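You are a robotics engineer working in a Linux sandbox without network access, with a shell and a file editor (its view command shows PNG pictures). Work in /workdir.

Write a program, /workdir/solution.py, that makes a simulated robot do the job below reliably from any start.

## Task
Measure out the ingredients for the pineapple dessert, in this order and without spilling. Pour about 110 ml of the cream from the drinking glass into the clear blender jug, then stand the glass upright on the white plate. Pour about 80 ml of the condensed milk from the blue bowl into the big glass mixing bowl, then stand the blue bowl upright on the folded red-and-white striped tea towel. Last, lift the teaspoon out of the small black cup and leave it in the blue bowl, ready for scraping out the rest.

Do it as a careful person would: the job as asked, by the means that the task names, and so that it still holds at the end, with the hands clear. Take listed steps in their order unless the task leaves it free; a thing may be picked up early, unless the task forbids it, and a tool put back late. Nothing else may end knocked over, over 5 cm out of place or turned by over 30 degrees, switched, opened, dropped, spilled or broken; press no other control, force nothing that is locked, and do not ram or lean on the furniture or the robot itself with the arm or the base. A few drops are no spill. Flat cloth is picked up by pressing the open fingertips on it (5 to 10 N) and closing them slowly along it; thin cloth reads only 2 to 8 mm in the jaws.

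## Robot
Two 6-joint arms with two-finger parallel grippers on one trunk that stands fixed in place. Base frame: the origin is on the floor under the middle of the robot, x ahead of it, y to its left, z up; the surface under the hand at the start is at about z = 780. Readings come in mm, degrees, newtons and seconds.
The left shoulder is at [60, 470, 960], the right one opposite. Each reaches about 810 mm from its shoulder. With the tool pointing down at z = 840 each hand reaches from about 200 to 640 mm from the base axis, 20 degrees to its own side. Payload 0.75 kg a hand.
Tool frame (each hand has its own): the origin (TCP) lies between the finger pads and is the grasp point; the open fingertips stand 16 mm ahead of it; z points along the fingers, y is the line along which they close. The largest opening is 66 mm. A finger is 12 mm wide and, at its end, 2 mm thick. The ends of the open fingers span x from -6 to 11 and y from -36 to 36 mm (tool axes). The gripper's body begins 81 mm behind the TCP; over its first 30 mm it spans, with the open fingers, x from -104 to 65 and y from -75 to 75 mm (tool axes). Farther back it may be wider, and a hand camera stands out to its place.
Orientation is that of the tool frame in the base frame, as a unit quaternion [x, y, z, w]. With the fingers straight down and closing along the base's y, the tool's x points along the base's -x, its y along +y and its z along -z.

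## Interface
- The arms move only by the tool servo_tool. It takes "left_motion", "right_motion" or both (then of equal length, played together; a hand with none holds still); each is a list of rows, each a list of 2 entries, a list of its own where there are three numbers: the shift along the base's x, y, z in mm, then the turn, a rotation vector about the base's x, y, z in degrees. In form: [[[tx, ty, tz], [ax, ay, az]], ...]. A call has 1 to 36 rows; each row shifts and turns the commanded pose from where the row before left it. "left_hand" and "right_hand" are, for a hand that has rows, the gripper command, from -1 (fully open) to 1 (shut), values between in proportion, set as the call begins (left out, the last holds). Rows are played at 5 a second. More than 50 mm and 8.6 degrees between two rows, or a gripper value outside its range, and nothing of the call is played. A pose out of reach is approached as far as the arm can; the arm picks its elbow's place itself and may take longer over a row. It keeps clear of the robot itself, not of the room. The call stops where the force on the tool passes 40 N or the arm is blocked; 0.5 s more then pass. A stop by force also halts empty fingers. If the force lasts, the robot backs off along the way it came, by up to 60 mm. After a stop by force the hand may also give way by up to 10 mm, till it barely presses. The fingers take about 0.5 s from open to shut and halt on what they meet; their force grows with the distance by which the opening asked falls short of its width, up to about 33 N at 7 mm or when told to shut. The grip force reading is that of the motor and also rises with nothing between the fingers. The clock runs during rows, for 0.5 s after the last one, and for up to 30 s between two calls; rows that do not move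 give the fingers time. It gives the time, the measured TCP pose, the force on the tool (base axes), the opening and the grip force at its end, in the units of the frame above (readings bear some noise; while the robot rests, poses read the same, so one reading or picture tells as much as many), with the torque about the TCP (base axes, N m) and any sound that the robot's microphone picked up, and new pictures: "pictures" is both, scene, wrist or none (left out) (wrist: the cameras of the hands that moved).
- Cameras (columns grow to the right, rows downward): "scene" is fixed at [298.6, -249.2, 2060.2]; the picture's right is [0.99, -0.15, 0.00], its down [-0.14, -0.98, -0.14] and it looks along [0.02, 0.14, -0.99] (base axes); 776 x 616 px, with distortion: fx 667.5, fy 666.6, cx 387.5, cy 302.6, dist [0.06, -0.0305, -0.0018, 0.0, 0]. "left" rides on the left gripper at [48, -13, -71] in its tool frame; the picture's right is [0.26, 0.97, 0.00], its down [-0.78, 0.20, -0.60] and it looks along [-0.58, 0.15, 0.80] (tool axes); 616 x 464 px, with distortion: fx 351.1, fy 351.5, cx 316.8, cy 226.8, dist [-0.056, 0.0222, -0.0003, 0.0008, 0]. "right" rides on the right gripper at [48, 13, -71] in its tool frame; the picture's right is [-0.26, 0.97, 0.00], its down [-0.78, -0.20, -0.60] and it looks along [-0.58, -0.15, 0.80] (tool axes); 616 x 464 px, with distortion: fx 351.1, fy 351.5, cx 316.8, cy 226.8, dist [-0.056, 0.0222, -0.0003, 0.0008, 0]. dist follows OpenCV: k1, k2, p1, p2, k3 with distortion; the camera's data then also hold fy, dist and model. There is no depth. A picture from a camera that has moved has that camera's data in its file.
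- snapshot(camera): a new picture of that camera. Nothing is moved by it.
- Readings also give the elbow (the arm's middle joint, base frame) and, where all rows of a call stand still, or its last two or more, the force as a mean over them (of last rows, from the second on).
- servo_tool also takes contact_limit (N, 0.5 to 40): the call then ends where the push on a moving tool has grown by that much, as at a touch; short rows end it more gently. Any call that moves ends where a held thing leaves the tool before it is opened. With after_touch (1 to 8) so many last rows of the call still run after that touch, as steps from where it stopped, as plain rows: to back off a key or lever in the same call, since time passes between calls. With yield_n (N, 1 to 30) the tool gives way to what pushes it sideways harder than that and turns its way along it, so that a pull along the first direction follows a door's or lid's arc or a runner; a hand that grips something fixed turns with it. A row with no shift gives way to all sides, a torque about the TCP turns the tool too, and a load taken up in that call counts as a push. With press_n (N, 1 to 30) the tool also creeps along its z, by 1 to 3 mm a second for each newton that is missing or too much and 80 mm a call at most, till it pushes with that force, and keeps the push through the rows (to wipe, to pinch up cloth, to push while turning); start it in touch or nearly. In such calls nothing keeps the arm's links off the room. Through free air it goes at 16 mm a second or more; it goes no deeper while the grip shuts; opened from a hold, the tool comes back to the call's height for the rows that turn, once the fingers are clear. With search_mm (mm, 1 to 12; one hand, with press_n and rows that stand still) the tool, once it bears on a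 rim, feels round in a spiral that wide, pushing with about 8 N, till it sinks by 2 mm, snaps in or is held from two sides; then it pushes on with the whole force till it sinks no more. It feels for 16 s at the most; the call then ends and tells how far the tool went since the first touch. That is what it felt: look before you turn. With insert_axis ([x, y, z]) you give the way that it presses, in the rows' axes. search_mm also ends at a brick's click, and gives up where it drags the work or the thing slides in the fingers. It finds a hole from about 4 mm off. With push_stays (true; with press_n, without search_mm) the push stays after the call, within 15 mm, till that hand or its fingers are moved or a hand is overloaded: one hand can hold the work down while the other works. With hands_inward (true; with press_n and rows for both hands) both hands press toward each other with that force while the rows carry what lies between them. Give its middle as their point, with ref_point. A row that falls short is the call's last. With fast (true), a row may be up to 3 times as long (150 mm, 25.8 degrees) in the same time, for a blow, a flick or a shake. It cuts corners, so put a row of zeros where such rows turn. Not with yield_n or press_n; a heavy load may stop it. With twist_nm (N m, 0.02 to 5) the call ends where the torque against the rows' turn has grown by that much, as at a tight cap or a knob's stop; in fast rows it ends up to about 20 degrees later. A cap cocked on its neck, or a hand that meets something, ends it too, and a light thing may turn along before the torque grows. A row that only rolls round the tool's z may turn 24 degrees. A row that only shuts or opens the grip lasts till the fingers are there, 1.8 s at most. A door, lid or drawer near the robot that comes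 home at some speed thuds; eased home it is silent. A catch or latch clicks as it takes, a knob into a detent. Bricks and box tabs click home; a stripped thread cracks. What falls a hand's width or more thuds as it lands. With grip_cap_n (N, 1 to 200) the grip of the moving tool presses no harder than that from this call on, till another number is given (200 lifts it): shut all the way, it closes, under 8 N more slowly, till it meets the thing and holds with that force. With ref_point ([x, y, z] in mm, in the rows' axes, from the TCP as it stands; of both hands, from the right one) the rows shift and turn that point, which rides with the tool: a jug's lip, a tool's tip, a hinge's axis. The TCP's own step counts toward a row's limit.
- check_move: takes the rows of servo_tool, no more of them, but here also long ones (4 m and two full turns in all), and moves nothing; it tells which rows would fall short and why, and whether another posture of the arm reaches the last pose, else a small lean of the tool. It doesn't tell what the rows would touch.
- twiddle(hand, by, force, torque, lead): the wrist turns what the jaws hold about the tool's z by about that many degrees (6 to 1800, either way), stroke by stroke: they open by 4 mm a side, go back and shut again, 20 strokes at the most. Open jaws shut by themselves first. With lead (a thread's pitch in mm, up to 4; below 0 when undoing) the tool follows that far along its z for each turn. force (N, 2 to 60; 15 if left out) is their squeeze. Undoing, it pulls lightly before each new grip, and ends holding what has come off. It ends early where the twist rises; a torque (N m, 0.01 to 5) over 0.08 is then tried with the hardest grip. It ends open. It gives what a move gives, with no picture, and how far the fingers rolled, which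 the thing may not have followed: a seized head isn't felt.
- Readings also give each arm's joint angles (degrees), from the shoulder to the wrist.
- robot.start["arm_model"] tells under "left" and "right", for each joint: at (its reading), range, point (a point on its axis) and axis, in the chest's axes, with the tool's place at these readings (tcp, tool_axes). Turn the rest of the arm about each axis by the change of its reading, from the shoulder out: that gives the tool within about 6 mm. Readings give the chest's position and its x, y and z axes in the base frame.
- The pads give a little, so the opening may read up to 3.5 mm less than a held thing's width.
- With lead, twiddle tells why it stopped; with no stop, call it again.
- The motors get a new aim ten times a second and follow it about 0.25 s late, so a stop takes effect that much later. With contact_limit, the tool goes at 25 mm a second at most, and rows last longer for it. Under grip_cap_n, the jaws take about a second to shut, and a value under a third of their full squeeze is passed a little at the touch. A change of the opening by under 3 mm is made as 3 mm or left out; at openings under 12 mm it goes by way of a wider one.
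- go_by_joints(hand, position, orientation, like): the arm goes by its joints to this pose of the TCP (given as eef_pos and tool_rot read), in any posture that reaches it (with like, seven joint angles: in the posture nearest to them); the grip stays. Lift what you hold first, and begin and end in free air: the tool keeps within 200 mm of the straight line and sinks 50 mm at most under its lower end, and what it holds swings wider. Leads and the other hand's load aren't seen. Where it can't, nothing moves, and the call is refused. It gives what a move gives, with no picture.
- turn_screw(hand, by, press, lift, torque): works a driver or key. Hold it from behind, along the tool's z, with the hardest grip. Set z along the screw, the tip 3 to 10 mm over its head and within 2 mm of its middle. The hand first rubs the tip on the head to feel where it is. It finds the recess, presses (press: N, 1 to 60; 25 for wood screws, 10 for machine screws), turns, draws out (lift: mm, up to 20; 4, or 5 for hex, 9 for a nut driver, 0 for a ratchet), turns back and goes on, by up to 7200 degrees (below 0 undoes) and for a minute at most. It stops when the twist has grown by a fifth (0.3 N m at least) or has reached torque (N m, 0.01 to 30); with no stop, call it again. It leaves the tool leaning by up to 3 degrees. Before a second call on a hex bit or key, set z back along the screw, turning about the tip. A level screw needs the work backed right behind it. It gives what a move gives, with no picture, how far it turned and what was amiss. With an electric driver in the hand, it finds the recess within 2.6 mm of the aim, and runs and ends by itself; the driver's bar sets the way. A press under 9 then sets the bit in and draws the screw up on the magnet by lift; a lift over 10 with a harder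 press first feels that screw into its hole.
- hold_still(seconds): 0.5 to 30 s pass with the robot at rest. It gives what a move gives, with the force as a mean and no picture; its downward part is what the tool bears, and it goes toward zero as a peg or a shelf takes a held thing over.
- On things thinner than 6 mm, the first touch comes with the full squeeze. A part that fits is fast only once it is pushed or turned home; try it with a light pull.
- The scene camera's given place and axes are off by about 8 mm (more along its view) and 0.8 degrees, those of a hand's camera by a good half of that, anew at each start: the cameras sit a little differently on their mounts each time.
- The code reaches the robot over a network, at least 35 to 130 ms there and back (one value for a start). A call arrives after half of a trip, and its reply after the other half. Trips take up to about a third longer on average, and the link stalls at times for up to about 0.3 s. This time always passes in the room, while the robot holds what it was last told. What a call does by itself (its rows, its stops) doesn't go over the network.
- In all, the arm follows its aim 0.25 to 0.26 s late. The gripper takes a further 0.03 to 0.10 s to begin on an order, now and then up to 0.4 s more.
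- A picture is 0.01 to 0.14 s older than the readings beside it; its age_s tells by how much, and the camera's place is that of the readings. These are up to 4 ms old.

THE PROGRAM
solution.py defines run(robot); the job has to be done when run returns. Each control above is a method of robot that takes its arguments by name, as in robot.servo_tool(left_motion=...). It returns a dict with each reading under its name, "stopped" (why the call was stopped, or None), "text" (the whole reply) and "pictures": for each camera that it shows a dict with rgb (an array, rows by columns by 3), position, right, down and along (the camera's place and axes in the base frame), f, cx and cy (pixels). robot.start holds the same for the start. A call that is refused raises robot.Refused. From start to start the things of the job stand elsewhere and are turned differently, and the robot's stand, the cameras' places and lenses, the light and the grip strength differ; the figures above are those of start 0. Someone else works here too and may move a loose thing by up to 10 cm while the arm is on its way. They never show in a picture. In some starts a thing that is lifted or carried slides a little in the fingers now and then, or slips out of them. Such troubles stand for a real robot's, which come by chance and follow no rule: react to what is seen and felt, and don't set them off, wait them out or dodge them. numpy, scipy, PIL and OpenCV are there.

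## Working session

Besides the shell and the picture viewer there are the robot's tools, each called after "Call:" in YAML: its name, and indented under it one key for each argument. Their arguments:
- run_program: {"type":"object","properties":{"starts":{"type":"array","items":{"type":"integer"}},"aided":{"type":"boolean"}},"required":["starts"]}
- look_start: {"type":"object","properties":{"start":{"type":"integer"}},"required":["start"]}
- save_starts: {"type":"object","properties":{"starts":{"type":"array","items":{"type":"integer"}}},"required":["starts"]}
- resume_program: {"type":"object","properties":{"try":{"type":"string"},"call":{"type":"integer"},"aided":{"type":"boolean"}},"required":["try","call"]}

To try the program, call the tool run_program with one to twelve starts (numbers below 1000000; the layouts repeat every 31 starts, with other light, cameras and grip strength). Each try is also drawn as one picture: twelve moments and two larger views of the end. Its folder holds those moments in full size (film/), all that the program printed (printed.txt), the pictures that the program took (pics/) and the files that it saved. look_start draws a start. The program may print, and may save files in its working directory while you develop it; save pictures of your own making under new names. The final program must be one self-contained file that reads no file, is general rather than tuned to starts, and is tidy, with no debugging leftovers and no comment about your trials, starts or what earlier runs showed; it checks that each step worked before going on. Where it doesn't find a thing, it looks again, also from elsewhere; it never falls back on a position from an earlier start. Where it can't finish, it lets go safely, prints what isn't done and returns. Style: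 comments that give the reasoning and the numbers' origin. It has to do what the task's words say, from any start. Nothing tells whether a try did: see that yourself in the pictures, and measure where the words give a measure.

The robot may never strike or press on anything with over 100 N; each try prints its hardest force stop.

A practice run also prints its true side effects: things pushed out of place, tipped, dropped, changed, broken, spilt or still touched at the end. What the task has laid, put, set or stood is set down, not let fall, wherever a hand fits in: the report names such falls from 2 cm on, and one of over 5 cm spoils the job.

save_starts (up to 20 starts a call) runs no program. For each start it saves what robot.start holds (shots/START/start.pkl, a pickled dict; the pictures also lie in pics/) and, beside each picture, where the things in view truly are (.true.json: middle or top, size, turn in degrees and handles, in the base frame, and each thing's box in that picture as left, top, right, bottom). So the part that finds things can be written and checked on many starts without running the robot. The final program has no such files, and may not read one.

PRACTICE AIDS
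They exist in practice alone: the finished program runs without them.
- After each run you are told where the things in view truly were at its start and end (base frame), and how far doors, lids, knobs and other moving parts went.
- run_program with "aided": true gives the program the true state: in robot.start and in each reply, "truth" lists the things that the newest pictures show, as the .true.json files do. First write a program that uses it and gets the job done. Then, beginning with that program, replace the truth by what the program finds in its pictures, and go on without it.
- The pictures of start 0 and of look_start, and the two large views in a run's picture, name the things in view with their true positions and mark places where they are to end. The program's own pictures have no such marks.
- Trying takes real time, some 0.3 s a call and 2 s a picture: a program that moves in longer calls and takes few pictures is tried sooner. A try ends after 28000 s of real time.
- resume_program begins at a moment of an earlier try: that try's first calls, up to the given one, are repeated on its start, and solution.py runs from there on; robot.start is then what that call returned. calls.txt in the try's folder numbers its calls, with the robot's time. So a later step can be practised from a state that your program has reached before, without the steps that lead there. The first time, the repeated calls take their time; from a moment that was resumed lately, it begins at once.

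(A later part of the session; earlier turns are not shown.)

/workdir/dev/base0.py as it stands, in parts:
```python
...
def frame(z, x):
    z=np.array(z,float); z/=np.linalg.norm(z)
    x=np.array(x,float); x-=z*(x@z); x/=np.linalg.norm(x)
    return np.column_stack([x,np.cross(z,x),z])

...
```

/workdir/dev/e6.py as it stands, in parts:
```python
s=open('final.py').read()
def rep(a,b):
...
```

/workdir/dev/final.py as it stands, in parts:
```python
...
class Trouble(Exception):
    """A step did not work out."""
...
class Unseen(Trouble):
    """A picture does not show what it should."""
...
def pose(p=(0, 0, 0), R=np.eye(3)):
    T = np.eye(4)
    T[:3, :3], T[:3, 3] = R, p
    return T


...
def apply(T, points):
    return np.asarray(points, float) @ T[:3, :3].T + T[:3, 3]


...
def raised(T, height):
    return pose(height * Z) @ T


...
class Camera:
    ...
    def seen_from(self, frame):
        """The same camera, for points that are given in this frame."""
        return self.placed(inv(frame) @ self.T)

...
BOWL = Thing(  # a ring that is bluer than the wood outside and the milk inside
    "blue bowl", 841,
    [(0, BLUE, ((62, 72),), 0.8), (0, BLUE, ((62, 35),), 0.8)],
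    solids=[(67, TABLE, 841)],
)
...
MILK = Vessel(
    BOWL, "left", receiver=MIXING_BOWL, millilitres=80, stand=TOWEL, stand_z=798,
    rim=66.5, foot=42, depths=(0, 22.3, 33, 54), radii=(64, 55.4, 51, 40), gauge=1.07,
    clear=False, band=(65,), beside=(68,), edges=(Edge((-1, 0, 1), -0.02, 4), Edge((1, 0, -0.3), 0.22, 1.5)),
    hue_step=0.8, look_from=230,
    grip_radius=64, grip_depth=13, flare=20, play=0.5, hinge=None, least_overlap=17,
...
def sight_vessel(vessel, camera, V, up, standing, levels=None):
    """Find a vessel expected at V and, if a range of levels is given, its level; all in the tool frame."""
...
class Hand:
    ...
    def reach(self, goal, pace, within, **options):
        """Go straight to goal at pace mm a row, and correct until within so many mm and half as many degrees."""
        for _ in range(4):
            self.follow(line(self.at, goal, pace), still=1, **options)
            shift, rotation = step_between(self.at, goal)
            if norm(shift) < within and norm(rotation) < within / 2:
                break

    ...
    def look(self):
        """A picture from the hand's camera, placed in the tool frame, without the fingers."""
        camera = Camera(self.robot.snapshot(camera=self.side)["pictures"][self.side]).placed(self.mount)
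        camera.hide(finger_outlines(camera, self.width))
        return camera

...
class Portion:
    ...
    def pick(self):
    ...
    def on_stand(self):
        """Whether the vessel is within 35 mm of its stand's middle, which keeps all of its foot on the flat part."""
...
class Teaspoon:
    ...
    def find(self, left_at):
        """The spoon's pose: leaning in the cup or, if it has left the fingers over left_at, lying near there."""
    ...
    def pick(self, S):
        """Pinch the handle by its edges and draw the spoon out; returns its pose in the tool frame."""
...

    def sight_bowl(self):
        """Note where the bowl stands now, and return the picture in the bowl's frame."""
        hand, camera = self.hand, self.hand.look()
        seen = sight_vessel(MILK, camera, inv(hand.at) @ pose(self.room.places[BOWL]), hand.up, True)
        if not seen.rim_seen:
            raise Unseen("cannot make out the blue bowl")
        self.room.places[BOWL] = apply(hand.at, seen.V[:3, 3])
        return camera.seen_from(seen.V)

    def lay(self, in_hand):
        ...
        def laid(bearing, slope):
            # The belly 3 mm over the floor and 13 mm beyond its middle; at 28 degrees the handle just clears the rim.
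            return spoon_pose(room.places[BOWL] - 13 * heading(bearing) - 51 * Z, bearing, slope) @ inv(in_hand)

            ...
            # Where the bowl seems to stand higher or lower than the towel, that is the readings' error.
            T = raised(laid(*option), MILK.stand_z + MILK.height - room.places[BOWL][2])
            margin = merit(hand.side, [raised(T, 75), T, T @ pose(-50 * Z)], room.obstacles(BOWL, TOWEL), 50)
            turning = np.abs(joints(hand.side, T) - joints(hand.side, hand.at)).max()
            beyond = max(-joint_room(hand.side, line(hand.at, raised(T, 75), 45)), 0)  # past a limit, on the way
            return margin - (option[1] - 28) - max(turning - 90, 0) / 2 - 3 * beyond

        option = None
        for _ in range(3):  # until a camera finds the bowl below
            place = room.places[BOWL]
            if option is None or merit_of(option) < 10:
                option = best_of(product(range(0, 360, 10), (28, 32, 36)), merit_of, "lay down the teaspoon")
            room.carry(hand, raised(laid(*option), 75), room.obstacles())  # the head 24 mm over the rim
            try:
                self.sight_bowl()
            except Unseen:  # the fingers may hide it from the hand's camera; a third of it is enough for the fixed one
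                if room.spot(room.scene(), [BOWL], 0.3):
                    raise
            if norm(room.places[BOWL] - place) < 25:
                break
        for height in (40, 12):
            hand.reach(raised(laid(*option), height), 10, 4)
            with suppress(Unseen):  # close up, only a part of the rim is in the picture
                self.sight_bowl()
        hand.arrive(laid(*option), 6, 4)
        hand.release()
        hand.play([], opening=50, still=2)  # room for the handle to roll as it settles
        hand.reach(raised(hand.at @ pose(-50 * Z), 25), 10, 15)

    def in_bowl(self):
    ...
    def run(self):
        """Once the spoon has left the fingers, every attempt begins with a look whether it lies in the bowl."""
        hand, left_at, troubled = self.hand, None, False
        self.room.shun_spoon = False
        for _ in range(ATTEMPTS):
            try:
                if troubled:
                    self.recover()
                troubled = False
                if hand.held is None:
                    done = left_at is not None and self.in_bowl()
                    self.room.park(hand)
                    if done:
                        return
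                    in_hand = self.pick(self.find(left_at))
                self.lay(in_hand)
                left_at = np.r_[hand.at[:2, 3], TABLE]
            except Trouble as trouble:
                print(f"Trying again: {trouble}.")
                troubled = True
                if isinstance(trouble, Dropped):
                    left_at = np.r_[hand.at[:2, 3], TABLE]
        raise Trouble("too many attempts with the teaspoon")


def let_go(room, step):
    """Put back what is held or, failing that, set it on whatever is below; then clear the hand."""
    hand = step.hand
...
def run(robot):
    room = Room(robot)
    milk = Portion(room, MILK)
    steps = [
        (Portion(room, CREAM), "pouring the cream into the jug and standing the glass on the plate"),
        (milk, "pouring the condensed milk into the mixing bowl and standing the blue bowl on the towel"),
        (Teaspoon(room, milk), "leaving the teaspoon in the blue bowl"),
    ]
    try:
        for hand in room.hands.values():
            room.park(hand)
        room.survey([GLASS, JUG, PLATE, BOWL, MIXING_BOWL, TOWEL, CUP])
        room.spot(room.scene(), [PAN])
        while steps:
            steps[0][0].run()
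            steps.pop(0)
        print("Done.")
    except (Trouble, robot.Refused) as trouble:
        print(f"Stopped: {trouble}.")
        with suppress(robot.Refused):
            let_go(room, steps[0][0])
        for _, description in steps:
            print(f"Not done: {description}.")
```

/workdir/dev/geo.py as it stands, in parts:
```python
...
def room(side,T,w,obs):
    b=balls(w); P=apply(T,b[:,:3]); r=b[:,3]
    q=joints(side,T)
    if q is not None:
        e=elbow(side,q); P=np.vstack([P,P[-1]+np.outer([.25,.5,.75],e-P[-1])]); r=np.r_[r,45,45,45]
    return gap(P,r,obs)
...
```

```bash
cd /workdir/dev; python3 - <<'E'
s=open('final.py').read()
def rep(a,b):
    global s
    assert s.count(a)==1,(s.count(a),a)
    s=s.replace(a,b)
rep('''    def sight_bowl(self):
        """Note where the bowl stands now, and return the picture in the bowl's frame."""
        hand, camera = self.hand, self.hand.look()
        seen = sight_vessel(MILK, camera, inv(hand.at) @ pose(self.room.places[BOWL]), hand.up, True)
        if not seen.rim_seen:
            raise Unseen("cannot make out the blue bowl")
        self.room.places[BOWL] = apply(hand.at, seen.V[:3, 3])
        return camera.seen_from(seen.V)
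''','''    def sight_bowl(self, within=np.inf):
        """Note where the bowl stands, within so many mm of its last place; returns the picture in the bowl's frame."""
        hand, camera, places = self.hand, self.hand.look(), self.room.places
        seen = sight_vessel(MILK, camera, inv(hand.at) @ pose(places[BOWL]), hand.up, True)
        place = apply(hand.at, seen.V[:3, 3])
        if not seen.rim_seen or norm(place - places[BOWL]) > within:
            raise Unseen("cannot make out the blue bowl")
        places[BOWL] = place
        return camera.seen_from(seen.V)
''')
rep('''        for _ in range(3):  # until a camera finds the bowl below
''','''        for _ in range(4):  # until a camera finds the bowl below
''')
rep('''            if norm(room.places[BOWL] - place) < 25:
                break
        for height in (40, 12):
            hand.reach(raised(laid(*option), height), 10, 4)
            with suppress(Unseen):  # close up, only a part of the rim is in the picture
                self.sight_bowl()
''','''            if norm(room.places[BOWL] - place) < 25:
                break
        else:
            raise Trouble("the blue bowl does not stay in place")
        # Close up only a short arc of the rim shows, which may fit a wrong place. The head is below the rim by then,
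        # and following a jump of more than 15 mm would drag the bowl along.
        for height in (40, 12):
            hand.reach(raised(laid(*option), height), 10, 4)
            with suppress(Unseen):
                self.sight_bowl(within=15)
''')
rep('''                    if done:
                        return
                    in_hand = self.pick(self.find(left_at))
''','''                    if done:
                        break
                    in_hand = self.pick(self.find(left_at))
''')
rep('''        raise Trouble("too many attempts with the teaspoon")
''','''        else:
            raise Trouble("too many attempts with the teaspoon")
        if not self.bowl.on_stand():
            raise Trouble("the blue bowl no longer stands on the towel")
''')
rep('''"leaving the teaspoon in the blue bowl"),''','''"leaving the teaspoon in the blue bowl on the towel"),''')
open('final.py','w').write(s)
E
cp final.py ../solution.py; cp final.py old/final_v7.py; cd ..; python3 -c "import ast,sys; ast.parse(open('solution.py').read()); import importlib.util as u; sp=u.spec_from_file_location('solution','solution.py'); m=u.module_from_spec(sp); sys.modules['solution']=m; sp.loader.exec_module(m); print('imports', m.run)"; rm -rf __pycache__; awk 'length>120{print FILENAME":"NR": "length}' solution.py; grep -niE "trial|earlier run|start [0-9]|debug|pickle|open\(|TODO" solution.py; diff dev/old/final_v4.py solution.py | head -220; md5sum solution.py
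```

```text
imports <function run at 0x7f0a0180e160>
26a27
> EMPTY = 0.6  # empty jaws shut to 0; the thinnest thing held, the spoon's handle between its faces, is twice this
378c379
< JUG = Thing(  # a dark grey rim and a grey floor
---
> JUG = Thing(  # a dark grey rim, and a floor that is less yellow than the wood, with or without cream
380c381
<     [(0, LIGHT, ((80, 73.5),), 0.25), (0, BLUE, ((73.5, 80),), 0.15), (-209, BLUE, ((39, 53),), 0.25)],
---
>     [(0, LIGHT, ((80, 73.5),), 0.25), (0, BLUE, ((73.5, 80),), 0.15), (-190, BLUE, ((35, 60),), 0.15)],
405c406
< CUP = Thing(  # a dark disc; the wide solid keeps room for the spoon's handle
---
> CUP = Thing(  # a dark disc
408c409
<     solids=[(35, TABLE, 836), (70, 850, 890)],
---
>     solids=[(35, TABLE, 836)],
756,759c757,764
< def handle_outline(margin=0.0):
<     """Points up one edge of the handle, round its end and down the other edge."""
<     z, a = np.arange(4.0, 61, 3), np.linspace(-1.2, 1.2, 9)
<     half = np.interp(z, (4, 12, 22, 35, 50, 64), (4.25, 4.35, 4.25, 3.95, 3.3, 2.4)) + margin  # half its width
---
> def is_lying(S):
>     return S[2, 3] < TABLE + 30
> 
> 
> def handle_outline(margin=0.0, with_head=False):
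>     """Points up one edge of the handle, round its end and down the other edge; with_head, also along the head."""
>     z, a = np.arange(4.0, 131 if with_head else 61, 3), np.linspace(-1.2, 1.2, 9)
>     half = margin + np.interp(z, (4, 12, 22, 35, 50, 64, 104, 116, 131), (4.25, 4.35, 4.25, 3.95, 3.3, 2.4, 12, 15, 12))
769c774
< def find_spoon(camera, poses, reach, step):
---
> def find_spoon(camera, poses, reach, step, with_head=False):
773c778
<     outer = handle_outline(3.5)[::2]
---
>     outer = handle_outline(3.5, with_head)[::2]
842,843c847
<         # Empty jaws shut to 0; the thinnest thing held, the bowl's wall, reads 3 mm.
<         if self.held is not None and (self.width < 1 or "left the tool" in stopped):
---
>         if self.held is not None and (self.width < EMPTY or "left the tool" in stopped):
939c943
<         if self.width < 1.5:
---
>         if self.width < EMPTY:
998a1003
>         self.shun_spoon = True  # until its turn comes, the spoon in the cup is an obstacle
1061a1067,1068
>             if thing is CUP and self.shun_spoon:  # whichever way the handle points
>                 solids.append((*place[:2], 70, 850, 890))
1519,1522d1525
<     def obstacles(self):
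<         """As the room's, but the cup without the room kept for the spoon."""
<         return self.room.obstacles(CUP) + [(*self.room.places[CUP][:2], *CUP.solids[0])]
< 
1528,1529c1531,1532
<         cup = self.room.places[CUP]
<         leaning = [spoon_pose(cup - 16 * heading(b) - 51 * Z, b, 40) for b in range(0, 360, 4)]
---
>         places = self.room.places
>         leaning = [spoon_pose(places[CUP] - 16 * heading(b) - 51 * Z, b, 40) for b in range(0, 360, 4)]
1531,1535c1534,1540
<             score, S = find_spoon(camera, leaning, 12, 2)
<             if score < 0.6 and left_at is not None:
<                 camera.hide([camera.project(self.room.places[TOWEL] + ring(90))])  # a white stripe looks like a handle
<                 lying = [spoon_pose(left_at - 70 * heading(b), b, -4) for b in range(0, 360, 6)]
<                 score, S = find_spoon(camera, lying, 200, 3)
---
>             finds = [find_spoon(camera, leaning, 12, 2)]
>             if left_at is not None:
>                 # A steel rim or a white stripe would look like a handle.
>                 camera.hide([camera.project(places[thing] + ring(100)) for thing in (TOWEL, PAN) if thing in places])
>                 lying = [spoon_pose(left_at - 70 * heading(b), b, -4) for b in range(0, 360, 5)]
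>                 finds.append(find_spoon(camera, lying, 180, 3, with_head=True))
>             score, S = max(finds, key=lambda pair: pair[0])
1543c1548
<         score, S = find_spoon(camera, [swung(S, b) for b in range(-12, 13, 4)], reach, 1.5)
---
>         score, seen = find_spoon(camera, [swung(S, b) for b in range(-12, 13, 4)], reach, 1.5, is_lying(S))
1546c1551
<         return fit_spoon(camera, S)
---
>         return seen if is_lying(S) else fit_spoon(camera, seen)  # on the worktop its height is known
1550,1554c1555,1561
<         hand, lying, obstacles = self.hand, S[2, 3] < TABLE + 30, self.obstacles()
<         if lying:  # from above; the fingers stop short and then feel for the worktop, so that is no obstacle
<             obstacles.remove(WORKTOP)
<             angles = product(range(60, 121, 15), (0, 180))
<             grips = [pose(35 * Z) @ turn(Y, -pitch) @ turn(Z, flip) @ pose(-22 * Z) for pitch, flip in angles]
---
>         hand, lying, obstacles = self.hand, is_lying(S), self.room.obstacles()
>         if lying:  # by the neck, which stands clear of the worktop and is where the spoon balances
>             obstacles.remove(WORKTOP)  # the fingers stop short of it and then feel for it
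>             grips = [
>                 pose(along * Z) @ turn(Z, roll) @ turn(Y, -pitch) @ turn(Z, flip) @ pose(-22 * Z)
>                 for along, roll, pitch, flip in product((78, 66), (0, -15, 15), range(45, 136, 15), (0, 180))
>             ]
1561c1568
<             return hand.view(S @ G, apply(S, 20 * Z), 170)
---
>             return hand.view(S @ G, apply(S, (70 if lying else 20) * Z), 170)
1565c1572
<             askew = abs(G[2, 2]) if lying else 2 * abs(G[0, 1]) + abs(G[0, 2])
---
>             askew = 2 * abs(G[0, 1]) + abs(G[2, 2] if lying else G[0, 2])
1568c1575,1576
<         G = best_of(grips, merit_of, "grip the teaspoon")
---
>         # The balls that stand for the fingers are about 1 cm too wide; a fallen spoon may have half of that.
>         G = best_of(grips, merit_of, "grip the teaspoon", -5 if lying else 3)
1572c1580
<             hand.lower_until_borne(25)
---
>             hand.lower_until_borne(35)
1578,1582c1586,1591
<     def sight_bowl(self):
<         """Note where the bowl stands now, and return the picture in the bowl's frame."""
<         hand, camera = self.hand, self.hand.look()
<         seen = sight_vessel(MILK, camera, inv(hand.at) @ pose(self.room.places[BOWL]), hand.up, True)
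<         if not seen.rim_seen:
---
>     def sight_bowl(self, within=np.inf):
>         """Note where the bowl stands, within so many mm of its last place; returns the picture in the bowl's frame."""
>         hand, camera, places = self.hand, self.hand.look(), self.room.places
>         seen = sight_vessel(MILK, camera, inv(hand.at) @ pose(places[BOWL]), hand.up, True)
>         place = apply(hand.at, seen.V[:3, 3])
>         if not seen.rim_seen or norm(place - places[BOWL]) > within:
1584c1593
<         self.room.places[BOWL] = apply(hand.at, seen.V[:3, 3])
---
>         places[BOWL] = place
1604c1613
<         for _ in range(3):  # until the hand's camera finds the bowl below
---
>         for _ in range(4):  # until a camera finds the bowl below
1608,1609c1617,1622
<             room.carry(hand, raised(laid(*option), 75), self.obstacles())  # the head 24 mm over the rim
<             self.sight_bowl()
---
>             room.carry(hand, raised(laid(*option), 75), room.obstacles())  # the head 24 mm over the rim
>             try:
>                 self.sight_bowl()
>             except Unseen:  # the fingers may hide it from the hand's camera; a third of it is enough for the fixed one
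>                 if room.spot(room.scene(), [BOWL], 0.3):
>                     raise
1611a1625,1628
>         else:
>             raise Trouble("the blue bowl does not stay in place")
>         # Close up only a short arc of the rim shows, which may fit a wrong place. The head is below the rim by then,
>         # and following a jump of more than 15 mm would drag the bowl along.
1614,1615c1631,1632
<             with suppress(Unseen):  # close up, only a part of the rim is in the picture
<                 self.sight_bowl()
---
>             with suppress(Unseen):
>                 self.sight_bowl(within=15)
1635a1653
>         self.room.shun_spoon = False
1645c1663
<                         return
---
>                         break
1654c1672,1675
<         raise Trouble("too many attempts with the teaspoon")
---
>         else:
>             raise Trouble("too many attempts with the teaspoon")
>         if not self.bowl.on_stand():
>             raise Trouble("the blue bowl no longer stands on the towel")
1677c1698
<         (Teaspoon(room, milk), "leaving the teaspoon in the blue bowl"),
---
>         (Teaspoon(room, milk), "leaving the teaspoon in the blue bowl on the towel"),
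4dafb98fd5a8d644f2b2089b448d3382  solution.py
```

Call:
run_program:
  starts: [119,120,121,122,123,124,125,126,127,128,129,130]

```text
start 119: the program ran to its end; ended at 707 s after 275 calls; force stops 0; side effects: none; picture: runs/040_start119/film.png
truly, at the start (base frame, mm): drinking glass middle [503.0, -388.0, 826.0], turned -162.0 degrees; blender jug middle [430.0, -60.0, 891.0], turned -90.0 degrees; side plate middle [299.0, -342.0, 790.0], turned -108.0 degrees; blue bowl middle [460.0, 110.0, 811.0], turned -90.0 degrees; glass mixing bowl middle [499.0, 341.0, 830.0], turned 6.0 degrees; folded tea towel middle [290.0, 100.0, 788.0], turned -90.0 degrees; teaspoon middle [592.0, 124.0, 834.0], turned -75.0 degrees; filler cap middle [320.0, 700.0, 801.0], turned -90.0 degrees; blender lid middle [320.0, 700.0, 792.0], turned -90.0 degrees
truly, at the end (base frame, mm): drinking glass middle [304.0, -340.0, 832.0], turned -121.0 degrees; blender jug middle [430.0, -60.0, 891.0], turned -90.0 degrees; side plate middle [299.0, -342.0, 790.0], turned -108.0 degrees; blue bowl middle [284.0, 96.0, 827.0], turned -95.0 degrees; glass mixing bowl middle [499.0, 341.0, 830.0], turned 5.0 degrees; folded tea towel middle [290.0, 100.0, 788.0], turned -90.0 degrees; teaspoon middle [315.0, 113.0, 842.0], turned -172.0 degrees; filler cap middle [320.0, 700.0, 801.0], turned -90.0 degrees; blender lid middle [320.0, 700.0, 792.0], turned -90.0 degrees; kitchen scale tare button middle [504.0, 715.0, 799.0], slid to -0.0 (shut 0.0, open 2.0); whisk middle [610.0, 635.0, 807.0], turned 2.0 degrees
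truly, parts that move: kitchen scale tare button slides from 0 (shut) to 2 (open) mm: -0 at the start, -0 to -0 on the way, -0 at the end; blender speed dial turns from 0 (shut) to 135 (open) degrees: 0 at the start, 0 to 0 on the way, 0 at the end; jug safety pin slides from 0 (shut) to 5 (open) mm: -0 at the start, -0 to -0 on the way, -0 at the end; pulse button slides from 0 (shut) to 3 (open) mm: -0 at the start, -0 to -0 on the way, -0 at the end
Poured 107 ml from the drinking glass.
Poured 79 ml from the blue bowl.
Done.

start 120: the program ran to its end; ended at 1016 s after 378 calls; force stops 0; side effects: none; picture: runs/040_start120/film.png
truly, at the start (base frame, mm): drinking glass middle [552.0, -245.0, 826.0], turned -11.0 degrees; blender jug middle [406.0, -97.0, 891.0], turned 179.0 degrees; side plate middle [315.0, -353.0, 790.0], turned -175.0 degrees; blue bowl middle [460.0, 110.0, 811.0], turned -90.0 degrees; glass mixing bowl middle [472.0, 337.0, 830.0], turned -87.0 degrees; folded tea towel middle [290.0, 100.0, 788.0], turned -90.0 degrees; teaspoon middle [592.0, 124.0, 834.0], turned -75.0 degrees; filler cap middle [320.0, 700.0, 801.0], turned -90.0 degrees; blender lid middle [320.0, 700.0, 792.0], turned -90.0 degrees
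truly, at the end (base frame, mm): drinking glass middle [312.0, -351.0, 832.0], turned 21.0 degrees; blender jug middle [406.0, -97.0, 891.0], turned 179.0 degrees; side plate middle [315.0, -353.0, 790.0], turned -175.0 degrees; blue bowl middle [278.0, 94.0, 827.0], turned -94.0 degrees; glass mixing bowl middle [472.0, 337.0, 830.0], turned -87.0 degrees; folded tea towel middle [290.0, 100.0, 788.0], turned -90.0 degrees; teaspoon middle [315.0, 105.0, 843.0], turned -162.0 degrees; filler cap middle [320.0, 700.0, 801.0], turned -90.0 degrees; blender lid middle [320.0, 700.0, 792.0], turned -90.0 degrees; kitchen scale tare button middle [504.0, 715.0, 799.0], slid to -0.0 (shut 0.0, open 2.0); whisk middle [610.0, 635.0, 807.0], turned 2.0 degrees
truly, parts that move: kitchen scale tare button slides from 0 (shut) to 2 (open) mm: -0 at the start, -0 to -0 on the way, -0 at the end; blender speed dial turns from 0 (shut) to 135 (open) degrees: 0 at the start, 0 to 0 on the way, 0 at the end; jug safety pin slides from 0 (shut) to 5 (open) mm: -0 at the start, -0 to -0 on the way, -0 at the end; pulse button slides from 0 (shut) to 3 (open) mm: -0 at the start, -0 to -0 on the way, -0 at the end
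Trying again: the level in the drinking glass seems to have risen.
Poured 118 ml from the drinking glass.
Poured 90 ml from the blue bowl.
Done.

start 121: the program ran to its end; ended at 679 s after 275 calls; force stops 0; side effects: none; picture: runs/040_start121/film.png
truly, at the start (base frame, mm): drinking glass middle [611.0, -284.0, 826.0], turned -45.0 degrees; blender jug middle [414.0, -104.0, 891.0], turned -3.0 degrees; side plate middle [404.0, -325.0, 790.0], turned 165.0 degrees; blue bowl middle [460.0, 110.0, 811.0], turned -90.0 degrees; glass mixing bowl middle [460.0, 310.0, 830.0], turned -90.0 degrees; folded tea towel middle [290.0, 100.0, 788.0], turned -90.0 degrees; teaspoon middle [592.0, 124.0, 834.0], turned -75.0 degrees; filler cap middle [320.0, 700.0, 801.0], turned -90.0 degrees; blender lid middle [320.0, 700.0, 792.0], turned -90.0 degrees
truly, at the end (base frame, mm): drinking glass middle [407.0, -326.0, 832.0], turned -21.0 degrees; blender jug middle [414.0, -104.0, 891.0], turned -3.0 degrees; side plate middle [404.0, -325.0, 790.0], turned 165.0 degrees; blue bowl middle [288.0, 93.0, 827.0], turned -104.0 degrees; glass mixing bowl middle [460.0, 310.0, 830.0], turned -90.0 degrees; folded tea towel middle [290.0, 100.0, 788.0], turned -90.0 degrees; teaspoon middle [323.0, 99.0, 842.0], turned -169.0 degrees; blender lid middle [320.0, 700.0, 792.0], turned -90.0 degrees
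truly, parts that move: kitchen scale tare button slides from 0 (shut) to 2 (open) mm: -0 at the start, -0 to -0 on the way, -0 at the end; blender speed dial turns from 0 (shut) to 135 (open) degrees: 0 at the start, 0 to 0 on the way, 0 at the end; jug safety pin slides from 0 (shut) to 5 (open) mm: -0 at the start, -0 to -0 on the way, -0 at the end; pulse button slides from 0 (shut) to 3 (open) mm: -0 at the start, -0 to -0 on the way, -0 at the end
Poured 104 ml from the drinking glass.
Poured 78 ml from the blue bowl.
Done.

start 122: the program ran to its end; ended at 747 s after 276 calls; force stops 0; side effects: none; picture: runs/040_start122/film.png
truly, at the start (base frame, mm): drinking glass middle [544.0, -337.0, 826.0], turned 166.0 degrees; blender jug middle [436.0, -92.0, 891.0], turned 180.0 degrees; side plate middle [328.0, -385.0, 790.0], turned 90.0 degrees; blue bowl middle [460.0, 110.0, 811.0], turned -90.0 degrees; glass mixing bowl middle [501.0, 340.0, 830.0], turned -89.0 degrees; folded tea towel middle [290.0, 100.0, 788.0], turned -90.0 degrees; teaspoon middle [592.0, 124.0, 834.0], turned -75.0 degrees; filler cap middle [320.0, 700.0, 801.0], turned -90.0 degrees; blender lid middle [320.0, 700.0, 792.0], turned -90.0 degrees
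truly, at the end (base frame, mm): drinking glass middle [331.0, -387.0, 832.0], turned -162.0 degrees; blender jug middle [436.0, -92.0, 891.0], turned 180.0 degrees; side plate middle [328.0, -385.0, 790.0], turned 90.0 degrees; blue bowl middle [285.0, 96.0, 827.0], turned -95.0 degrees; glass mixing bowl middle [501.0, 340.0, 830.0], turned -89.0 degrees; folded tea towel middle [290.0, 100.0, 788.0], turned -90.0 degrees; teaspoon middle [318.0, 116.0, 843.0], turned -157.0 degrees
truly, parts that move: blender speed dial turns from 0 (shut) to 135 (open) degrees: 0 at the start, 0 to 0 on the way, 0 at the end; pulse button slides from 0 (shut) to 3 (open) mm: -0 at the start, -0 to -0 on the way, -0 at the end
Poured 103 ml from the drinking glass.
Poured 83 ml from the blue bowl.
Done.

start 123: the program ran to its end; ended at 873 s after 324 calls; force stops 0; side effects: blue bowl tipped; spilled 218 ml or g; blue bowl was dropped, not set down; something was spilt; picture: runs/040_start123/film.png
truly, at the start (base frame, mm): drinking glass middle [585.0, -349.0, 826.0], turned 154.0 degrees; blender jug middle [430.0, -60.0, 891.0], turned -90.0 degrees; side plate middle [373.0, -358.0, 790.0], turned -155.0 degrees; blue bowl middle [460.0, 110.0, 811.0], turned -90.0 degrees; glass mixing bowl middle [489.0, 344.0, 830.0], turned -4.0 degrees; folded tea towel middle [290.0, 100.0, 788.0], turned -90.0 degrees; teaspoon middle [592.0, 124.0, 834.0], turned -75.0 degrees; filler cap middle [320.0, 700.0, 801.0], turned -90.0 degrees; blender lid middle [320.0, 700.0, 792.0], turned -90.0 degrees
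truly, at the end (base frame, mm): drinking glass middle [375.0, -359.0, 832.0], turned -179.0 degrees; blender jug middle [430.0, -60.0, 891.0], turned -90.0 degrees; side plate middle [373.0, -358.0, 790.0], turned -155.0 degrees; blue bowl middle [460.0, 177.0, 832.0], turned -22.0 degrees; glass mixing bowl middle [489.0, 344.0, 830.0], turned -4.0 degrees; folded tea towel middle [290.0, 100.0, 788.0], turned -90.0 degrees; teaspoon middle [592.0, 124.0, 834.0], turned -75.0 degrees; filler cap middle [320.0, 700.0, 801.0], turned -90.0 degrees; blender lid middle [320.0, 700.0, 792.0], turned -90.0 degrees; whisk middle [610.0, 635.0, 807.0], turned 2.0 degrees
truly, parts that move: blender speed dial turns from 0 (shut) to 135 (open) degrees: 0 at the start, 0 to 0 on the way, 0 at the end; jug safety pin slides from 0 (shut) to 5 (open) mm: -0 at the start, -0 to -0 on the way, -0 at the end; pulse button slides from 0 (shut) to 3 (open) mm: -0 at the start, -0 to -0 on the way, -0 at the end
Poured 107 ml from the drinking glass.
Trying again: the blue bowl has slid too far out of the fingers.
Trying again: the load slipped out of the left hand.
Trying again: cannot read the level in the blue bowl.
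Trying again: cannot read the level in the blue bowl.
Trying again: cannot read the level in the blue bowl.
Trying again: cannot read the level in the blue bowl.
Trying again: cannot read the level in the blue bowl.
Trying again: cannot read the level in the blue bowl.
Stopped: too many attempts with the blue bowl.
Not done: pouring the condensed milk into the mixing bowl and standing the blue bowl on the towel.
Not done: leaving the teaspoon in the blue bowl on the towel.

start 124: the program ran to its end; ended at 722 s after 260 calls; force stops 0; side effects: none; picture: runs/040_start124/film.png
truly, at the start (base frame, mm): drinking glass middle [550.0, -385.0, 826.0], turned -105.0 degrees; blender jug middle [479.0, -186.0, 891.0], turned 170.0 degrees; side plate middle [291.0, -415.0, 790.0], turned 78.0 degrees; blue bowl middle [460.0, 60.0, 811.0], turned -90.0 degrees; glass mixing bowl middle [460.0, 260.0, 830.0], turned -90.0 degrees; folded tea towel middle [290.0, 50.0, 788.0], turned -90.0 degrees; teaspoon middle [592.0, 74.0, 834.0], turned -75.0 degrees; filler cap middle [320.0, 650.0, 801.0], turned -90.0 degrees; blender lid middle [320.0, 650.0, 792.0], turned -90.0 degrees
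truly, at the end (base frame, mm): drinking glass middle [293.0, -414.0, 832.0], turned -66.0 degrees; blender jug middle [479.0, -186.0, 891.0], turned 170.0 degrees; side plate middle [291.0, -415.0, 790.0], turned 78.0 degrees; blue bowl middle [285.0, 49.0, 827.0], turned -99.0 degrees; glass mixing bowl middle [460.0, 260.0, 830.0], turned -90.0 degrees; folded tea towel middle [290.0, 50.0, 788.0], turned -90.0 degrees; teaspoon middle [289.0, 86.0, 842.0], turned -100.0 degrees
truly, parts that move: kitchen scale tare button slides from 0 (shut) to 2 (open) mm: -0 at the start, -0 to -0 on the way, -0 at the end; blender speed dial turns from 0 (shut) to 135 (open) degrees: 0 at the start, 0 to 0 on the way, 0 at the end; jug safety pin slides from 0 (shut) to 5 (open) mm: -0 at the start, -0 to -0 on the way, -0 at the end; pulse button slides from 0 (shut) to 3 (open) mm: -0 at the start, -0 to -0 on the way, -0 at the end
Poured 110 ml from the drinking glass.
Poured 81 ml from the blue bowl.
Done.

start 125: the program ran to its end; ended at 919 s after 313 calls; force stops 0; side effects: none; picture: runs/040_start125/film.png
truly, at the start (base frame, mm): drinking glass middle [527.0, -309.0, 826.0], turned 6.0 degrees; blender jug middle [430.0, -60.0, 891.0], turned -90.0 degrees; side plate middle [304.0, -320.0, 790.0], turned -179.0 degrees; blue bowl middle [460.0, 110.0, 811.0], turned -90.0 degrees; glass mixing bowl middle [460.0, 310.0, 830.0], turned -90.0 degrees; folded tea towel middle [290.0, 100.0, 788.0], turned -90.0 degrees; teaspoon middle [592.0, 124.0, 834.0], turned -75.0 degrees; filler cap middle [320.0, 700.0, 801.0], turned -90.0 degrees; blender lid middle [320.0, 700.0, 792.0], turned -90.0 degrees
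truly, at the end (base frame, mm): drinking glass middle [301.0, -316.0, 832.0], turned 37.0 degrees; blender jug middle [430.0, -60.0, 891.0], turned -90.0 degrees; side plate middle [304.0, -320.0, 790.0], turned -179.0 degrees; blue bowl middle [281.0, 103.0, 827.0], turned -94.0 degrees; glass mixing bowl middle [460.0, 310.0, 830.0], turned -90.0 degrees; folded tea towel middle [290.0, 100.0, 788.0], turned -90.0 degrees; teaspoon middle [277.0, 143.0, 843.0], turned -85.0 degrees
truly, parts that move: blender speed dial turns from 0 (shut) to 135 (open) degrees: 0 at the start, 0 to 0 on the way, 0 at the end; jug safety pin slides from 0 (shut) to 5 (open) mm: -0 at the start, -0 to -0 on the way, -0 at the end; pulse button slides from 0 (shut) to 3 (open) mm: -0 at the start, -0 to -0 on the way, -0 at the end
Poured 108 ml from the drinking glass.
Poured 86 ml from the blue bowl.
Trying again: no free way to grip the teaspoon.
Done.

start 126: the program ran to its end; ended at 816 s after 312 calls; force stops 0; side effects: none; picture: runs/040_start126/film.png
truly, at the start (base frame, mm): drinking glass middle [528.0, -240.0, 826.0], turned -40.0 degrees; blender jug middle [430.0, -60.0, 891.0], turned -90.0 degrees; side plate middle [317.0, -286.0, 790.0], turned 89.0 degrees; blue bowl middle [460.0, 110.0, 811.0], turned -90.0 degrees; glass mixing bowl middle [460.0, 310.0, 830.0], turned -90.0 degrees; folded tea towel middle [290.0, 100.0, 788.0], turned -90.0 degrees; teaspoon middle [592.0, 124.0, 834.0], turned -75.0 degrees; filler cap middle [320.0, 700.0, 801.0], turned -90.0 degrees; blender lid middle [320.0, 700.0, 792.0], turned -90.0 degrees
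truly, at the end (base frame, mm): drinking glass middle [317.0, -285.0, 832.0], turned -9.0 degrees; blender jug middle [430.0, -60.0, 891.0], turned -90.0 degrees; side plate middle [317.0, -286.0, 790.0], turned 89.0 degrees; blue bowl middle [301.0, 104.0, 827.0], turned -102.0 degrees; glass mixing bowl middle [460.0, 310.0, 830.0], turned -90.0 degrees; folded tea towel middle [290.0, 100.0, 788.0], turned -90.0 degrees; teaspoon middle [318.0, 146.0, 845.0], turned -94.0 degrees; blender lid middle [320.0, 700.0, 792.0], turned -90.0 degrees; kitchen scale tare button middle [504.0, 715.0, 799.0], slid to -0.0 (shut 0.0, open 2.0); whisk middle [610.0, 635.0, 807.0], turned 2.0 degrees
truly, parts that move: kitchen scale tare button slides from 0 (shut) to 2 (open) mm: -0 at the start, -0 to -0 on the way, -0 at the end; blender speed dial turns from 0 (shut) to 135 (open) degrees: 0 at the start, 0 to 0 on the way, 0 at the end; jug safety pin slides from 0 (shut) to 5 (open) mm: -0 at the start, -0 to -0 on the way, -0 at the end; pulse button slides from 0 (shut) to 3 (open) mm: -0 at the start, -0 to -0 on the way, -0 at the end
Poured 116 ml from the drinking glass.
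Poured 78 ml from the blue bowl.
Done.

start 127: the program ran to its end; ended at 793 s after 285 calls; force stops 0; side effects: none; picture: runs/040_start127/film.png
truly, at the start (base frame, mm): drinking glass middle [484.0, -286.0, 826.0], turned 7.0 degrees; blender jug middle [430.0, -110.0, 891.0], turned -90.0 degrees; side plate middle [287.0, -421.0, 790.0], turned -5.0 degrees; blue bowl middle [460.0, 60.0, 811.0], turned -90.0 degrees; glass mixing bowl middle [470.0, 289.0, 830.0], turned 87.0 degrees; folded tea towel middle [290.0, 50.0, 788.0], turned -90.0 degrees; teaspoon middle [592.0, 74.0, 834.0], turned -75.0 degrees; filler cap middle [320.0, 650.0, 801.0], turned -90.0 degrees; blender lid middle [320.0, 650.0, 792.0], turned -90.0 degrees
truly, at the end (base frame, mm): drinking glass middle [288.0, -414.0, 832.0], turned 25.0 degrees; blender jug middle [430.0, -110.0, 891.0], turned -90.0 degrees; side plate middle [287.0, -421.0, 790.0], turned -5.0 degrees; blue bowl middle [294.0, 43.0, 827.0], turned -93.0 degrees; glass mixing bowl middle [470.0, 289.0, 830.0], turned 87.0 degrees; folded tea towel middle [290.0, 50.0, 788.0], turned -90.0 degrees; teaspoon middle [319.0, 59.0, 840.0], turned -170.0 degrees; filler cap middle [320.0, 650.0, 801.0], turned -90.0 degrees; blender lid middle [320.0, 650.0, 792.0], turned -90.0 degrees; kitchen scale tare button middle [504.0, 665.0, 799.0], slid to -0.0 (shut 0.0, open 2.0); whisk middle [610.0, 585.0, 807.0], turned 2.0 degrees; kitchen scale middle [590.0, 720.0, 789.0], turned -90.0 degrees
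truly, parts that move: kitchen scale tare button slides from 0 (shut) to 2 (open) mm: -0 at the start, -0 to -0 on the way, -0 at the end; blender speed dial turns from 0 (shut) to 135 (open) degrees: 0 at the start, 0 to 0 on the way, 0 at the end; pulse button slides from 0 (shut) to 3 (open) mm: -0 at the start, -0 to -0 on the way, -0 at the end
Poured 131 ml from the drinking glass.
Poured 74 ml from the blue bowl.
Done.

start 128: the program ran to its end; ended at 708 s after 277 calls; force stops 0; side effects: none; picture: runs/040_start128/film.png
truly, at the start (base frame, mm): drinking glass middle [590.0, -276.0, 826.0], turned 130.0 degrees; blender jug middle [410.0, -106.0, 891.0], turned 176.0 degrees; side plate middle [301.0, -337.0, 790.0], turned 2.0 degrees; blue bowl middle [460.0, 110.0, 811.0], turned -90.0 degrees; glass mixing bowl middle [460.0, 310.0, 830.0], turned -90.0 degrees; folded tea towel middle [290.0, 100.0, 788.0], turned -90.0 degrees; teaspoon middle [592.0, 124.0, 834.0], turned -75.0 degrees; filler cap middle [320.0, 700.0, 801.0], turned -90.0 degrees; blender lid middle [320.0, 700.0, 792.0], turned -90.0 degrees
truly, at the end (base frame, mm): drinking glass middle [300.0, -341.0, 832.0], turned 171.0 degrees; blender jug middle [410.0, -106.0, 891.0], turned 176.0 degrees; side plate middle [301.0, -337.0, 790.0], turned 2.0 degrees; blue bowl middle [287.0, 91.0, 827.0], turned -107.0 degrees; glass mixing bowl middle [460.0, 310.0, 830.0], turned -90.0 degrees; folded tea towel middle [290.0, 100.0, 788.0], turned -90.0 degrees; teaspoon middle [322.0, 103.0, 842.0], turned -159.0 degrees; filler cap middle [320.0, 700.0, 801.0], turned -90.0 degrees; blender lid middle [320.0, 700.0, 792.0], turned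 -90.0 degrees; kitchen scale tare button middle [504.0, 715.0, 799.0], slid to -0.0 (shut 0.0, open 2.0); whisk middle [610.0, 635.0, 807.0], turned 2.0 degrees
truly, parts that move: kitchen scale tare button slides from 0 (shut) to 2 (open) mm: -0 at the start, -0 to -0 on the way, -0 at the end; blender speed dial turns from 0 (shut) to 135 (open) degrees: 0 at the start, 0 to 0 on the way, 0 at the end; jug safety pin slides from 0 (shut) to 5 (open) mm: -0 at the start, -0 to -0 on the way, -0 at the end; pulse button slides from 0 (shut) to 3 (open) mm: -0 at the start, -0 to -0 on the way, -0 at the end
Poured 113 ml from the drinking glass.
Poured 79 ml from the blue bowl.
Done.

start 129: the program ran to its end; ended at 897 s after 298 calls; force stops 0; side effects: blue bowl tipped; spilled 217 ml or g; something was spilt; picture: runs/040_start129/film.png
truly, at the start (base frame, mm): drinking glass middle [603.0, -328.0, 826.0], turned -57.0 degrees; blender jug middle [418.0, -145.0, 891.0], turned 4.0 degrees; side plate middle [374.0, -431.0, 790.0], turned -15.0 degrees; blue bowl middle [460.0, 60.0, 811.0], turned -90.0 degrees; glass mixing bowl middle [460.0, 260.0, 830.0], turned -90.0 degrees; folded tea towel middle [290.0, 50.0, 788.0], turned -90.0 degrees; teaspoon middle [592.0, 74.0, 834.0], turned -75.0 degrees; filler cap middle [320.0, 650.0, 801.0], turned -90.0 degrees; blender lid middle [320.0, 650.0, 792.0], turned -90.0 degrees
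truly, at the end (base frame, mm): drinking glass middle [377.0, -425.0, 832.0], turned -39.0 degrees; blender jug middle [418.0, -145.0, 891.0], turned 4.0 degrees; side plate middle [374.0, -431.0, 790.0], turned -15.0 degrees; blue bowl middle [432.0, 88.0, 832.0], turned -105.0 degrees; glass mixing bowl middle [460.0, 260.0, 830.0], turned -90.0 degrees; folded tea towel middle [290.0, 50.0, 788.0], turned -90.0 degrees; teaspoon middle [592.0, 74.0, 834.0], turned -75.0 degrees; filler cap middle [320.0, 650.0, 801.0], turned -90.0 degrees; blender lid middle [320.0, 650.0, 792.0], turned -90.0 degrees; whisk middle [610.0, 585.0, 807.0], turned 2.0 degrees
truly, parts that move: kitchen scale tare button slides from 0 (shut) to 2 (open) mm: -0 at the start, -0 to -0 on the way, -0 at the end; blender speed dial turns from 0 (shut) to 135 (open) degrees: 0 at the start, 0 to 0 on the way, 0 at the end; jug safety pin slides from 0 (shut) to 5 (open) mm: -0 at the start, -0 to -0 on the way, -0 at the end; pulse button slides from 0 (shut) to 3 (open) mm: -0 at the start, -0 to -0 on the way, -0 at the end
Poured 104 ml from the drinking glass.
Trying again: the load slipped out of the left hand.
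Trying again: cannot read the level in the blue bowl.
Trying again: cannot read the level in the blue bowl.
Trying again: cannot read the level in the blue bowl.
Trying again: cannot read the level in the blue bowl.
Trying again: cannot read the level in the blue bowl.
Trying again: cannot read the level in the blue bowl.
Trying again: cannot read the level in the blue bowl.
Stopped: too many attempts with the blue bowl.
Not done: pouring the condensed milk into the mixing bowl and standing the blue bowl on the towel.
Not done: leaving the teaspoon in the blue bowl on the towel.

start 130: the program ran to its end; ended at 707 s after 266 calls; force stops 0; side effects: none; picture: runs/040_start130/film.png
truly, at the start (base frame, mm): drinking glass middle [512.0, -308.0, 826.0], turned 100.0 degrees; blender jug middle [430.0, -110.0, 891.0], turned -90.0 degrees; side plate middle [320.0, -443.0, 790.0], turned 19.0 degrees; blue bowl middle [460.0, 60.0, 811.0], turned -90.0 degrees; glass mixing bowl middle [460.0, 260.0, 830.0], turned -90.0 degrees; folded tea towel middle [290.0, 50.0, 788.0], turned -90.0 degrees; teaspoon middle [592.0, 74.0, 834.0], turned -75.0 degrees; filler cap middle [320.0, 650.0, 801.0], turned -90.0 degrees; blender lid middle [320.0, 650.0, 792.0], turned -90.0 degrees
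truly, at the end (base frame, mm): drinking glass middle [322.0, -431.0, 832.0], turned 113.0 degrees; blender jug middle [430.0, -110.0, 891.0], turned -90.0 degrees; side plate middle [320.0, -443.0, 790.0], turned 19.0 degrees; blue bowl middle [290.0, 51.0, 827.0], turned -105.0 degrees; glass mixing bowl middle [460.0, 260.0, 830.0], turned -90.0 degrees; folded tea towel middle [290.0, 50.0, 788.0], turned -90.0 degrees; teaspoon middle [300.0, 87.0, 842.0], turned -100.0 degrees; filler cap middle [320.0, 650.0, 801.0], turned -90.0 degrees; blender lid middle [320.0, 650.0, 792.0], turned -90.0 degrees; whisk middle [610.0, 585.0, 807.0], turned 2.0 degrees
truly, parts that move: blender speed dial turns from 0 (shut) to 135 (open) degrees: 0 at the start, 0 to 0 on the way, 0 at the end; jug safety pin slides from 0 (shut) to 5 (open) mm: -0 at the start, -0 to -0 on the way, -0 at the end; pulse button slides from 0 (shut) to 3 (open) mm: -0 at the start, -0 to -0 on the way, -0 at the end
Poured 105 ml from the drinking glass.
Poured 79 ml from the blue bowl.
Done.
```

```bash
cd /workdir; for s in 123 129; do echo == $s; ls runs/040_start$s/pics | grep png | tr '\n' ' '; echo; done; sed -n '125,200p' runs/040_start123/calls.txt | tr '\n' ';'; echo; echo; sed -n '125,190p' runs/040_start129/calls.txt | tr '\n' ';'; echo; head -c 900 runs/040_start129/pics/$(ls runs/040_start129/pics | grep left.json | sed -n 8p)
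```

```text
== 123
000_left.png 000_right.png 000_scene.png 004_scene.png 005_scene.png 006_scene.png 010_right.png 014_right.png 019_right.png 023_scene.png 027_right.png 030_right.png 032_right.png 037_right.png 041_right.png 043_right.png 050_right.png 052_scene.png 058_scene.png 060_scene.png 064_right.png 065_scene.png 073_right.png 075_right.png 084_right.png 088_right.png 089_scene.png 096_right.png 098_right.png 106_right.png 110_right.png 111_scene.png 115_scene.png 117_right.png 136_right.png 139_right.png 141_right.png 145_scene.png 146_scene.png 149_left.png 151_left.png 154_left.png 158_left.png 161_left.png 163_left.png 169_left.png 174_left.png 197_scene.png 200_left.png 202_left.png 204_left.png 208_left.png 213_left.png 216_left.png 221_left.png 223_scene.png 230_scene.png 233_left.png 236_scene.png 239_left.png 242_scene.png 245_left.png 248_scene.png 251_scene.png 254_left.png 257_scene.png 260_left.png 263_scene.png 266_left.png 269_scene.png 272_scene.png 275_left.png 278_scene.png 281_left.png 284_scene.png 287_left.png 290_scene.png 293_scene.png 296_left.png 299_scene.png 302_left.png 305_scene.png 308_left.png 311_scene.png 314_scene.png 317_left.png 320_scene.png 323_left.png 326_scene.png 329_left.png 332_scene.png 335_scene.png 338_left.png 341_scene.png 344_left.png 347_scene.png 350_left.png 353_scene.png 356_scene.png 
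== 129
000_left.png 000_right.png 000_scene.png 005_scene.png 006_scene.png 007_scene.png 011_right.png 014_right.png 018_right.png 022_scene.png 026_right.png 031_right.png 033_right.png 037_right.png 041_right.png 043_right.png 050_right.png 052_scene.png 057_scene.png 060_right.png 061_scene.png 069_right.png 071_right.png 080_right.png 084_right.png 085_scene.png 092_right.png 094_right.png 103_right.png 107_right.png 108_scene.png 113_scene.png 115_right.png 136_right.png 139_right.png 141_right.png 144_scene.png 145_scene.png 148_left.png 151_left.png 155_left.png 158_left.png 161_left.png 163_left.png 169_left.png 171_scene.png 180_scene.png 183_left.png 187_scene.png 190_left.png 194_scene.png 197_left.png 201_scene.png 204_scene.png 207_left.png 210_scene.png 213_left.png 216_scene.png 219_left.png 222_scene.png 225_scene.png 228_left.png 231_scene.png 234_left.png 237_scene.png 240_left.png 243_scene.png 246_scene.png 249_left.png 252_scene.png 255_left.png 258_scene.png 261_left.png 264_scene.png 267_scene.png 270_left.png 273_scene.png 276_left.png 279_scene.png 282_left.png 285_scene.png 288_scene.png 291_left.png 294_scene.png 297_left.png 300_scene.png 303_left.png 306_scene.png 309_scene.png 312_left.png 315_scene.png 318_left.png 321_scene.png 324_left.png 327_scene.png 330_scene.png 
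125 335.7 s servo_tool;126 336.7 s servo_tool;127 336.8 s snapshot;128 339.1 s servo_tool;129 341.7 s servo_tool;130 341.8 s snapshot;131 343.8 s servo_tool;132 344.8 s servo_tool;133 344.8 s snapshot;134 346.8 s servo_tool;135 346.9 s snapshot;136 349.5 s servo_tool;137 351.7 s servo_tool;138 353.5 s servo_tool;139 359.0 s hold_still;140 359.1 s snapshot;141 362.1 s servo_tool;142 363.9 s servo_tool;143 365.2 s servo_tool;144 370.8 s hold_still;145 370.9 s snapshot;146 374.3 s servo_tool;147 375.7 s servo_tool;148 376.7 s servo_tool;149 377.6 s servo_tool;150 378.6 s servo_tool;151 379.6 s servo_tool;152 380.6 s servo_tool;153 381.6 s servo_tool;154 382.6 s servo_tool;155 383.6 s servo_tool;156 384.6 s servo_tool;157 385.5 s servo_tool;158 386.5 s servo_tool;159 387.5 s servo_tool;160 388.7 s servo_tool;161 390.1 s servo_tool;162 392.9 s servo_tool;163 395.9 s servo_tool;164 404.0 s servo_tool;165 407.2 s servo_tool;166 407.3 s snapshot;167 415.2 s servo_tool;168 417.8 s servo_tool;169 417.9 s snapshot;170 420.0 s servo_tool;171 420.1 s snapshot;172 421.8 s servo_tool;173 421.8 s snapshot;174 424.1 s servo_tool;175 426.6 s servo_tool;176 427.6 s servo_tool;177 427.7 s snapshot;178 429.6 s servo_tool;179 430.6 s servo_tool;180 431.6 s servo_tool;181 431.6 s snapshot;182 433.5 s servo_tool;183 434.5 s servo_tool;184 434.6 s snapshot;185 437.1 s servo_tool;186 439.3 s servo_tool;187 441.1 s servo_tool;188 446.7 s hold_still;189 446.8 s snapshot;190 448.6 s servo_tool;191 448.7 s snapshot;192 452.7 s servo_tool;193 454.1 s servo_tool;194 455.5 s servo_tool;195 458.5 s servo_tool;196 466.6 s servo_tool;197 468.7 s servo_tool;198 468.8 s snapshot;199 476.9 s servo_tool;200 478.9 s servo_tool;

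125 337.2 s snapshot;126 339.0 s servo_tool;127 340.0 s servo_tool;128 340.1 s snapshot;129 342.3 s servo_tool;130 344.7 s servo_tool;131 344.8 s snapshot;132 346.4 s servo_tool;133 347.4 s servo_tool;134 347.5 s snapshot;135 349.3 s servo_tool;136 349.4 s snapshot;137 351.8 s servo_tool;138 354.0 s servo_tool;139 356.0 s servo_tool;140 361.6 s hold_still;141 361.6 s snapshot;142 363.2 s servo_tool;143 363.3 s snapshot;144 366.9 s servo_tool;145 368.2 s servo_tool;146 369.6 s servo_tool;147 372.6 s servo_tool;148 374.0 s servo_tool;149 382.9 s servo_tool;150 386.1 s servo_tool;151 386.2 s snapshot;152 394.1 s servo_tool;153 397.1 s servo_tool;154 397.2 s snapshot;155 405.6 s servo_tool;156 408.6 s servo_tool;157 408.6 s snapshot;158 416.6 s servo_tool;159 419.2 s servo_tool;160 419.2 s snapshot;161 427.6 s servo_tool;162 430.2 s servo_tool;163 430.3 s snapshot;164 438.3 s servo_tool;165 441.7 s servo_tool;166 441.8 s snapshot;167 450.1 s servo_tool;168 453.5 s servo_tool;169 453.6 s snapshot;170 456.6 s servo_tool;171 459.2 s servo_tool;172 459.2 s snapshot;173 467.2 s servo_tool;174 470.2 s servo_tool;175 470.2 s snapshot;176 478.5 s servo_tool;177 481.5 s servo_tool;178 481.6 s snapshot;179 489.5 s servo_tool;180 492.1 s servo_tool;181 492.1 s snapshot;182 500.5 s servo_tool;183 503.1 s servo_tool;184 503.1 s snapshot;185 511.1 s servo_tool;186 514.4 s servo_tool;187 514.5 s snapshot;188 522.8 s servo_tool;189 526.2 s servo_tool;190 526.2 s snapshot;
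{"position": [389.3, 126.2, 945.8], "right": [0.752, -0.4776, 0.4542], "down": [-0.5662, -0.8209, 0.0743], "along": [0.3374, -0.3131, -0.8878], "f": 351.1, "cx": 316.8, "cy": 226.8, "fy": 351.5, "dist": [-0.056, 0.0222, -0.0003, 0.0008, 0], "model": "radial", "age_s": 0.029}
```

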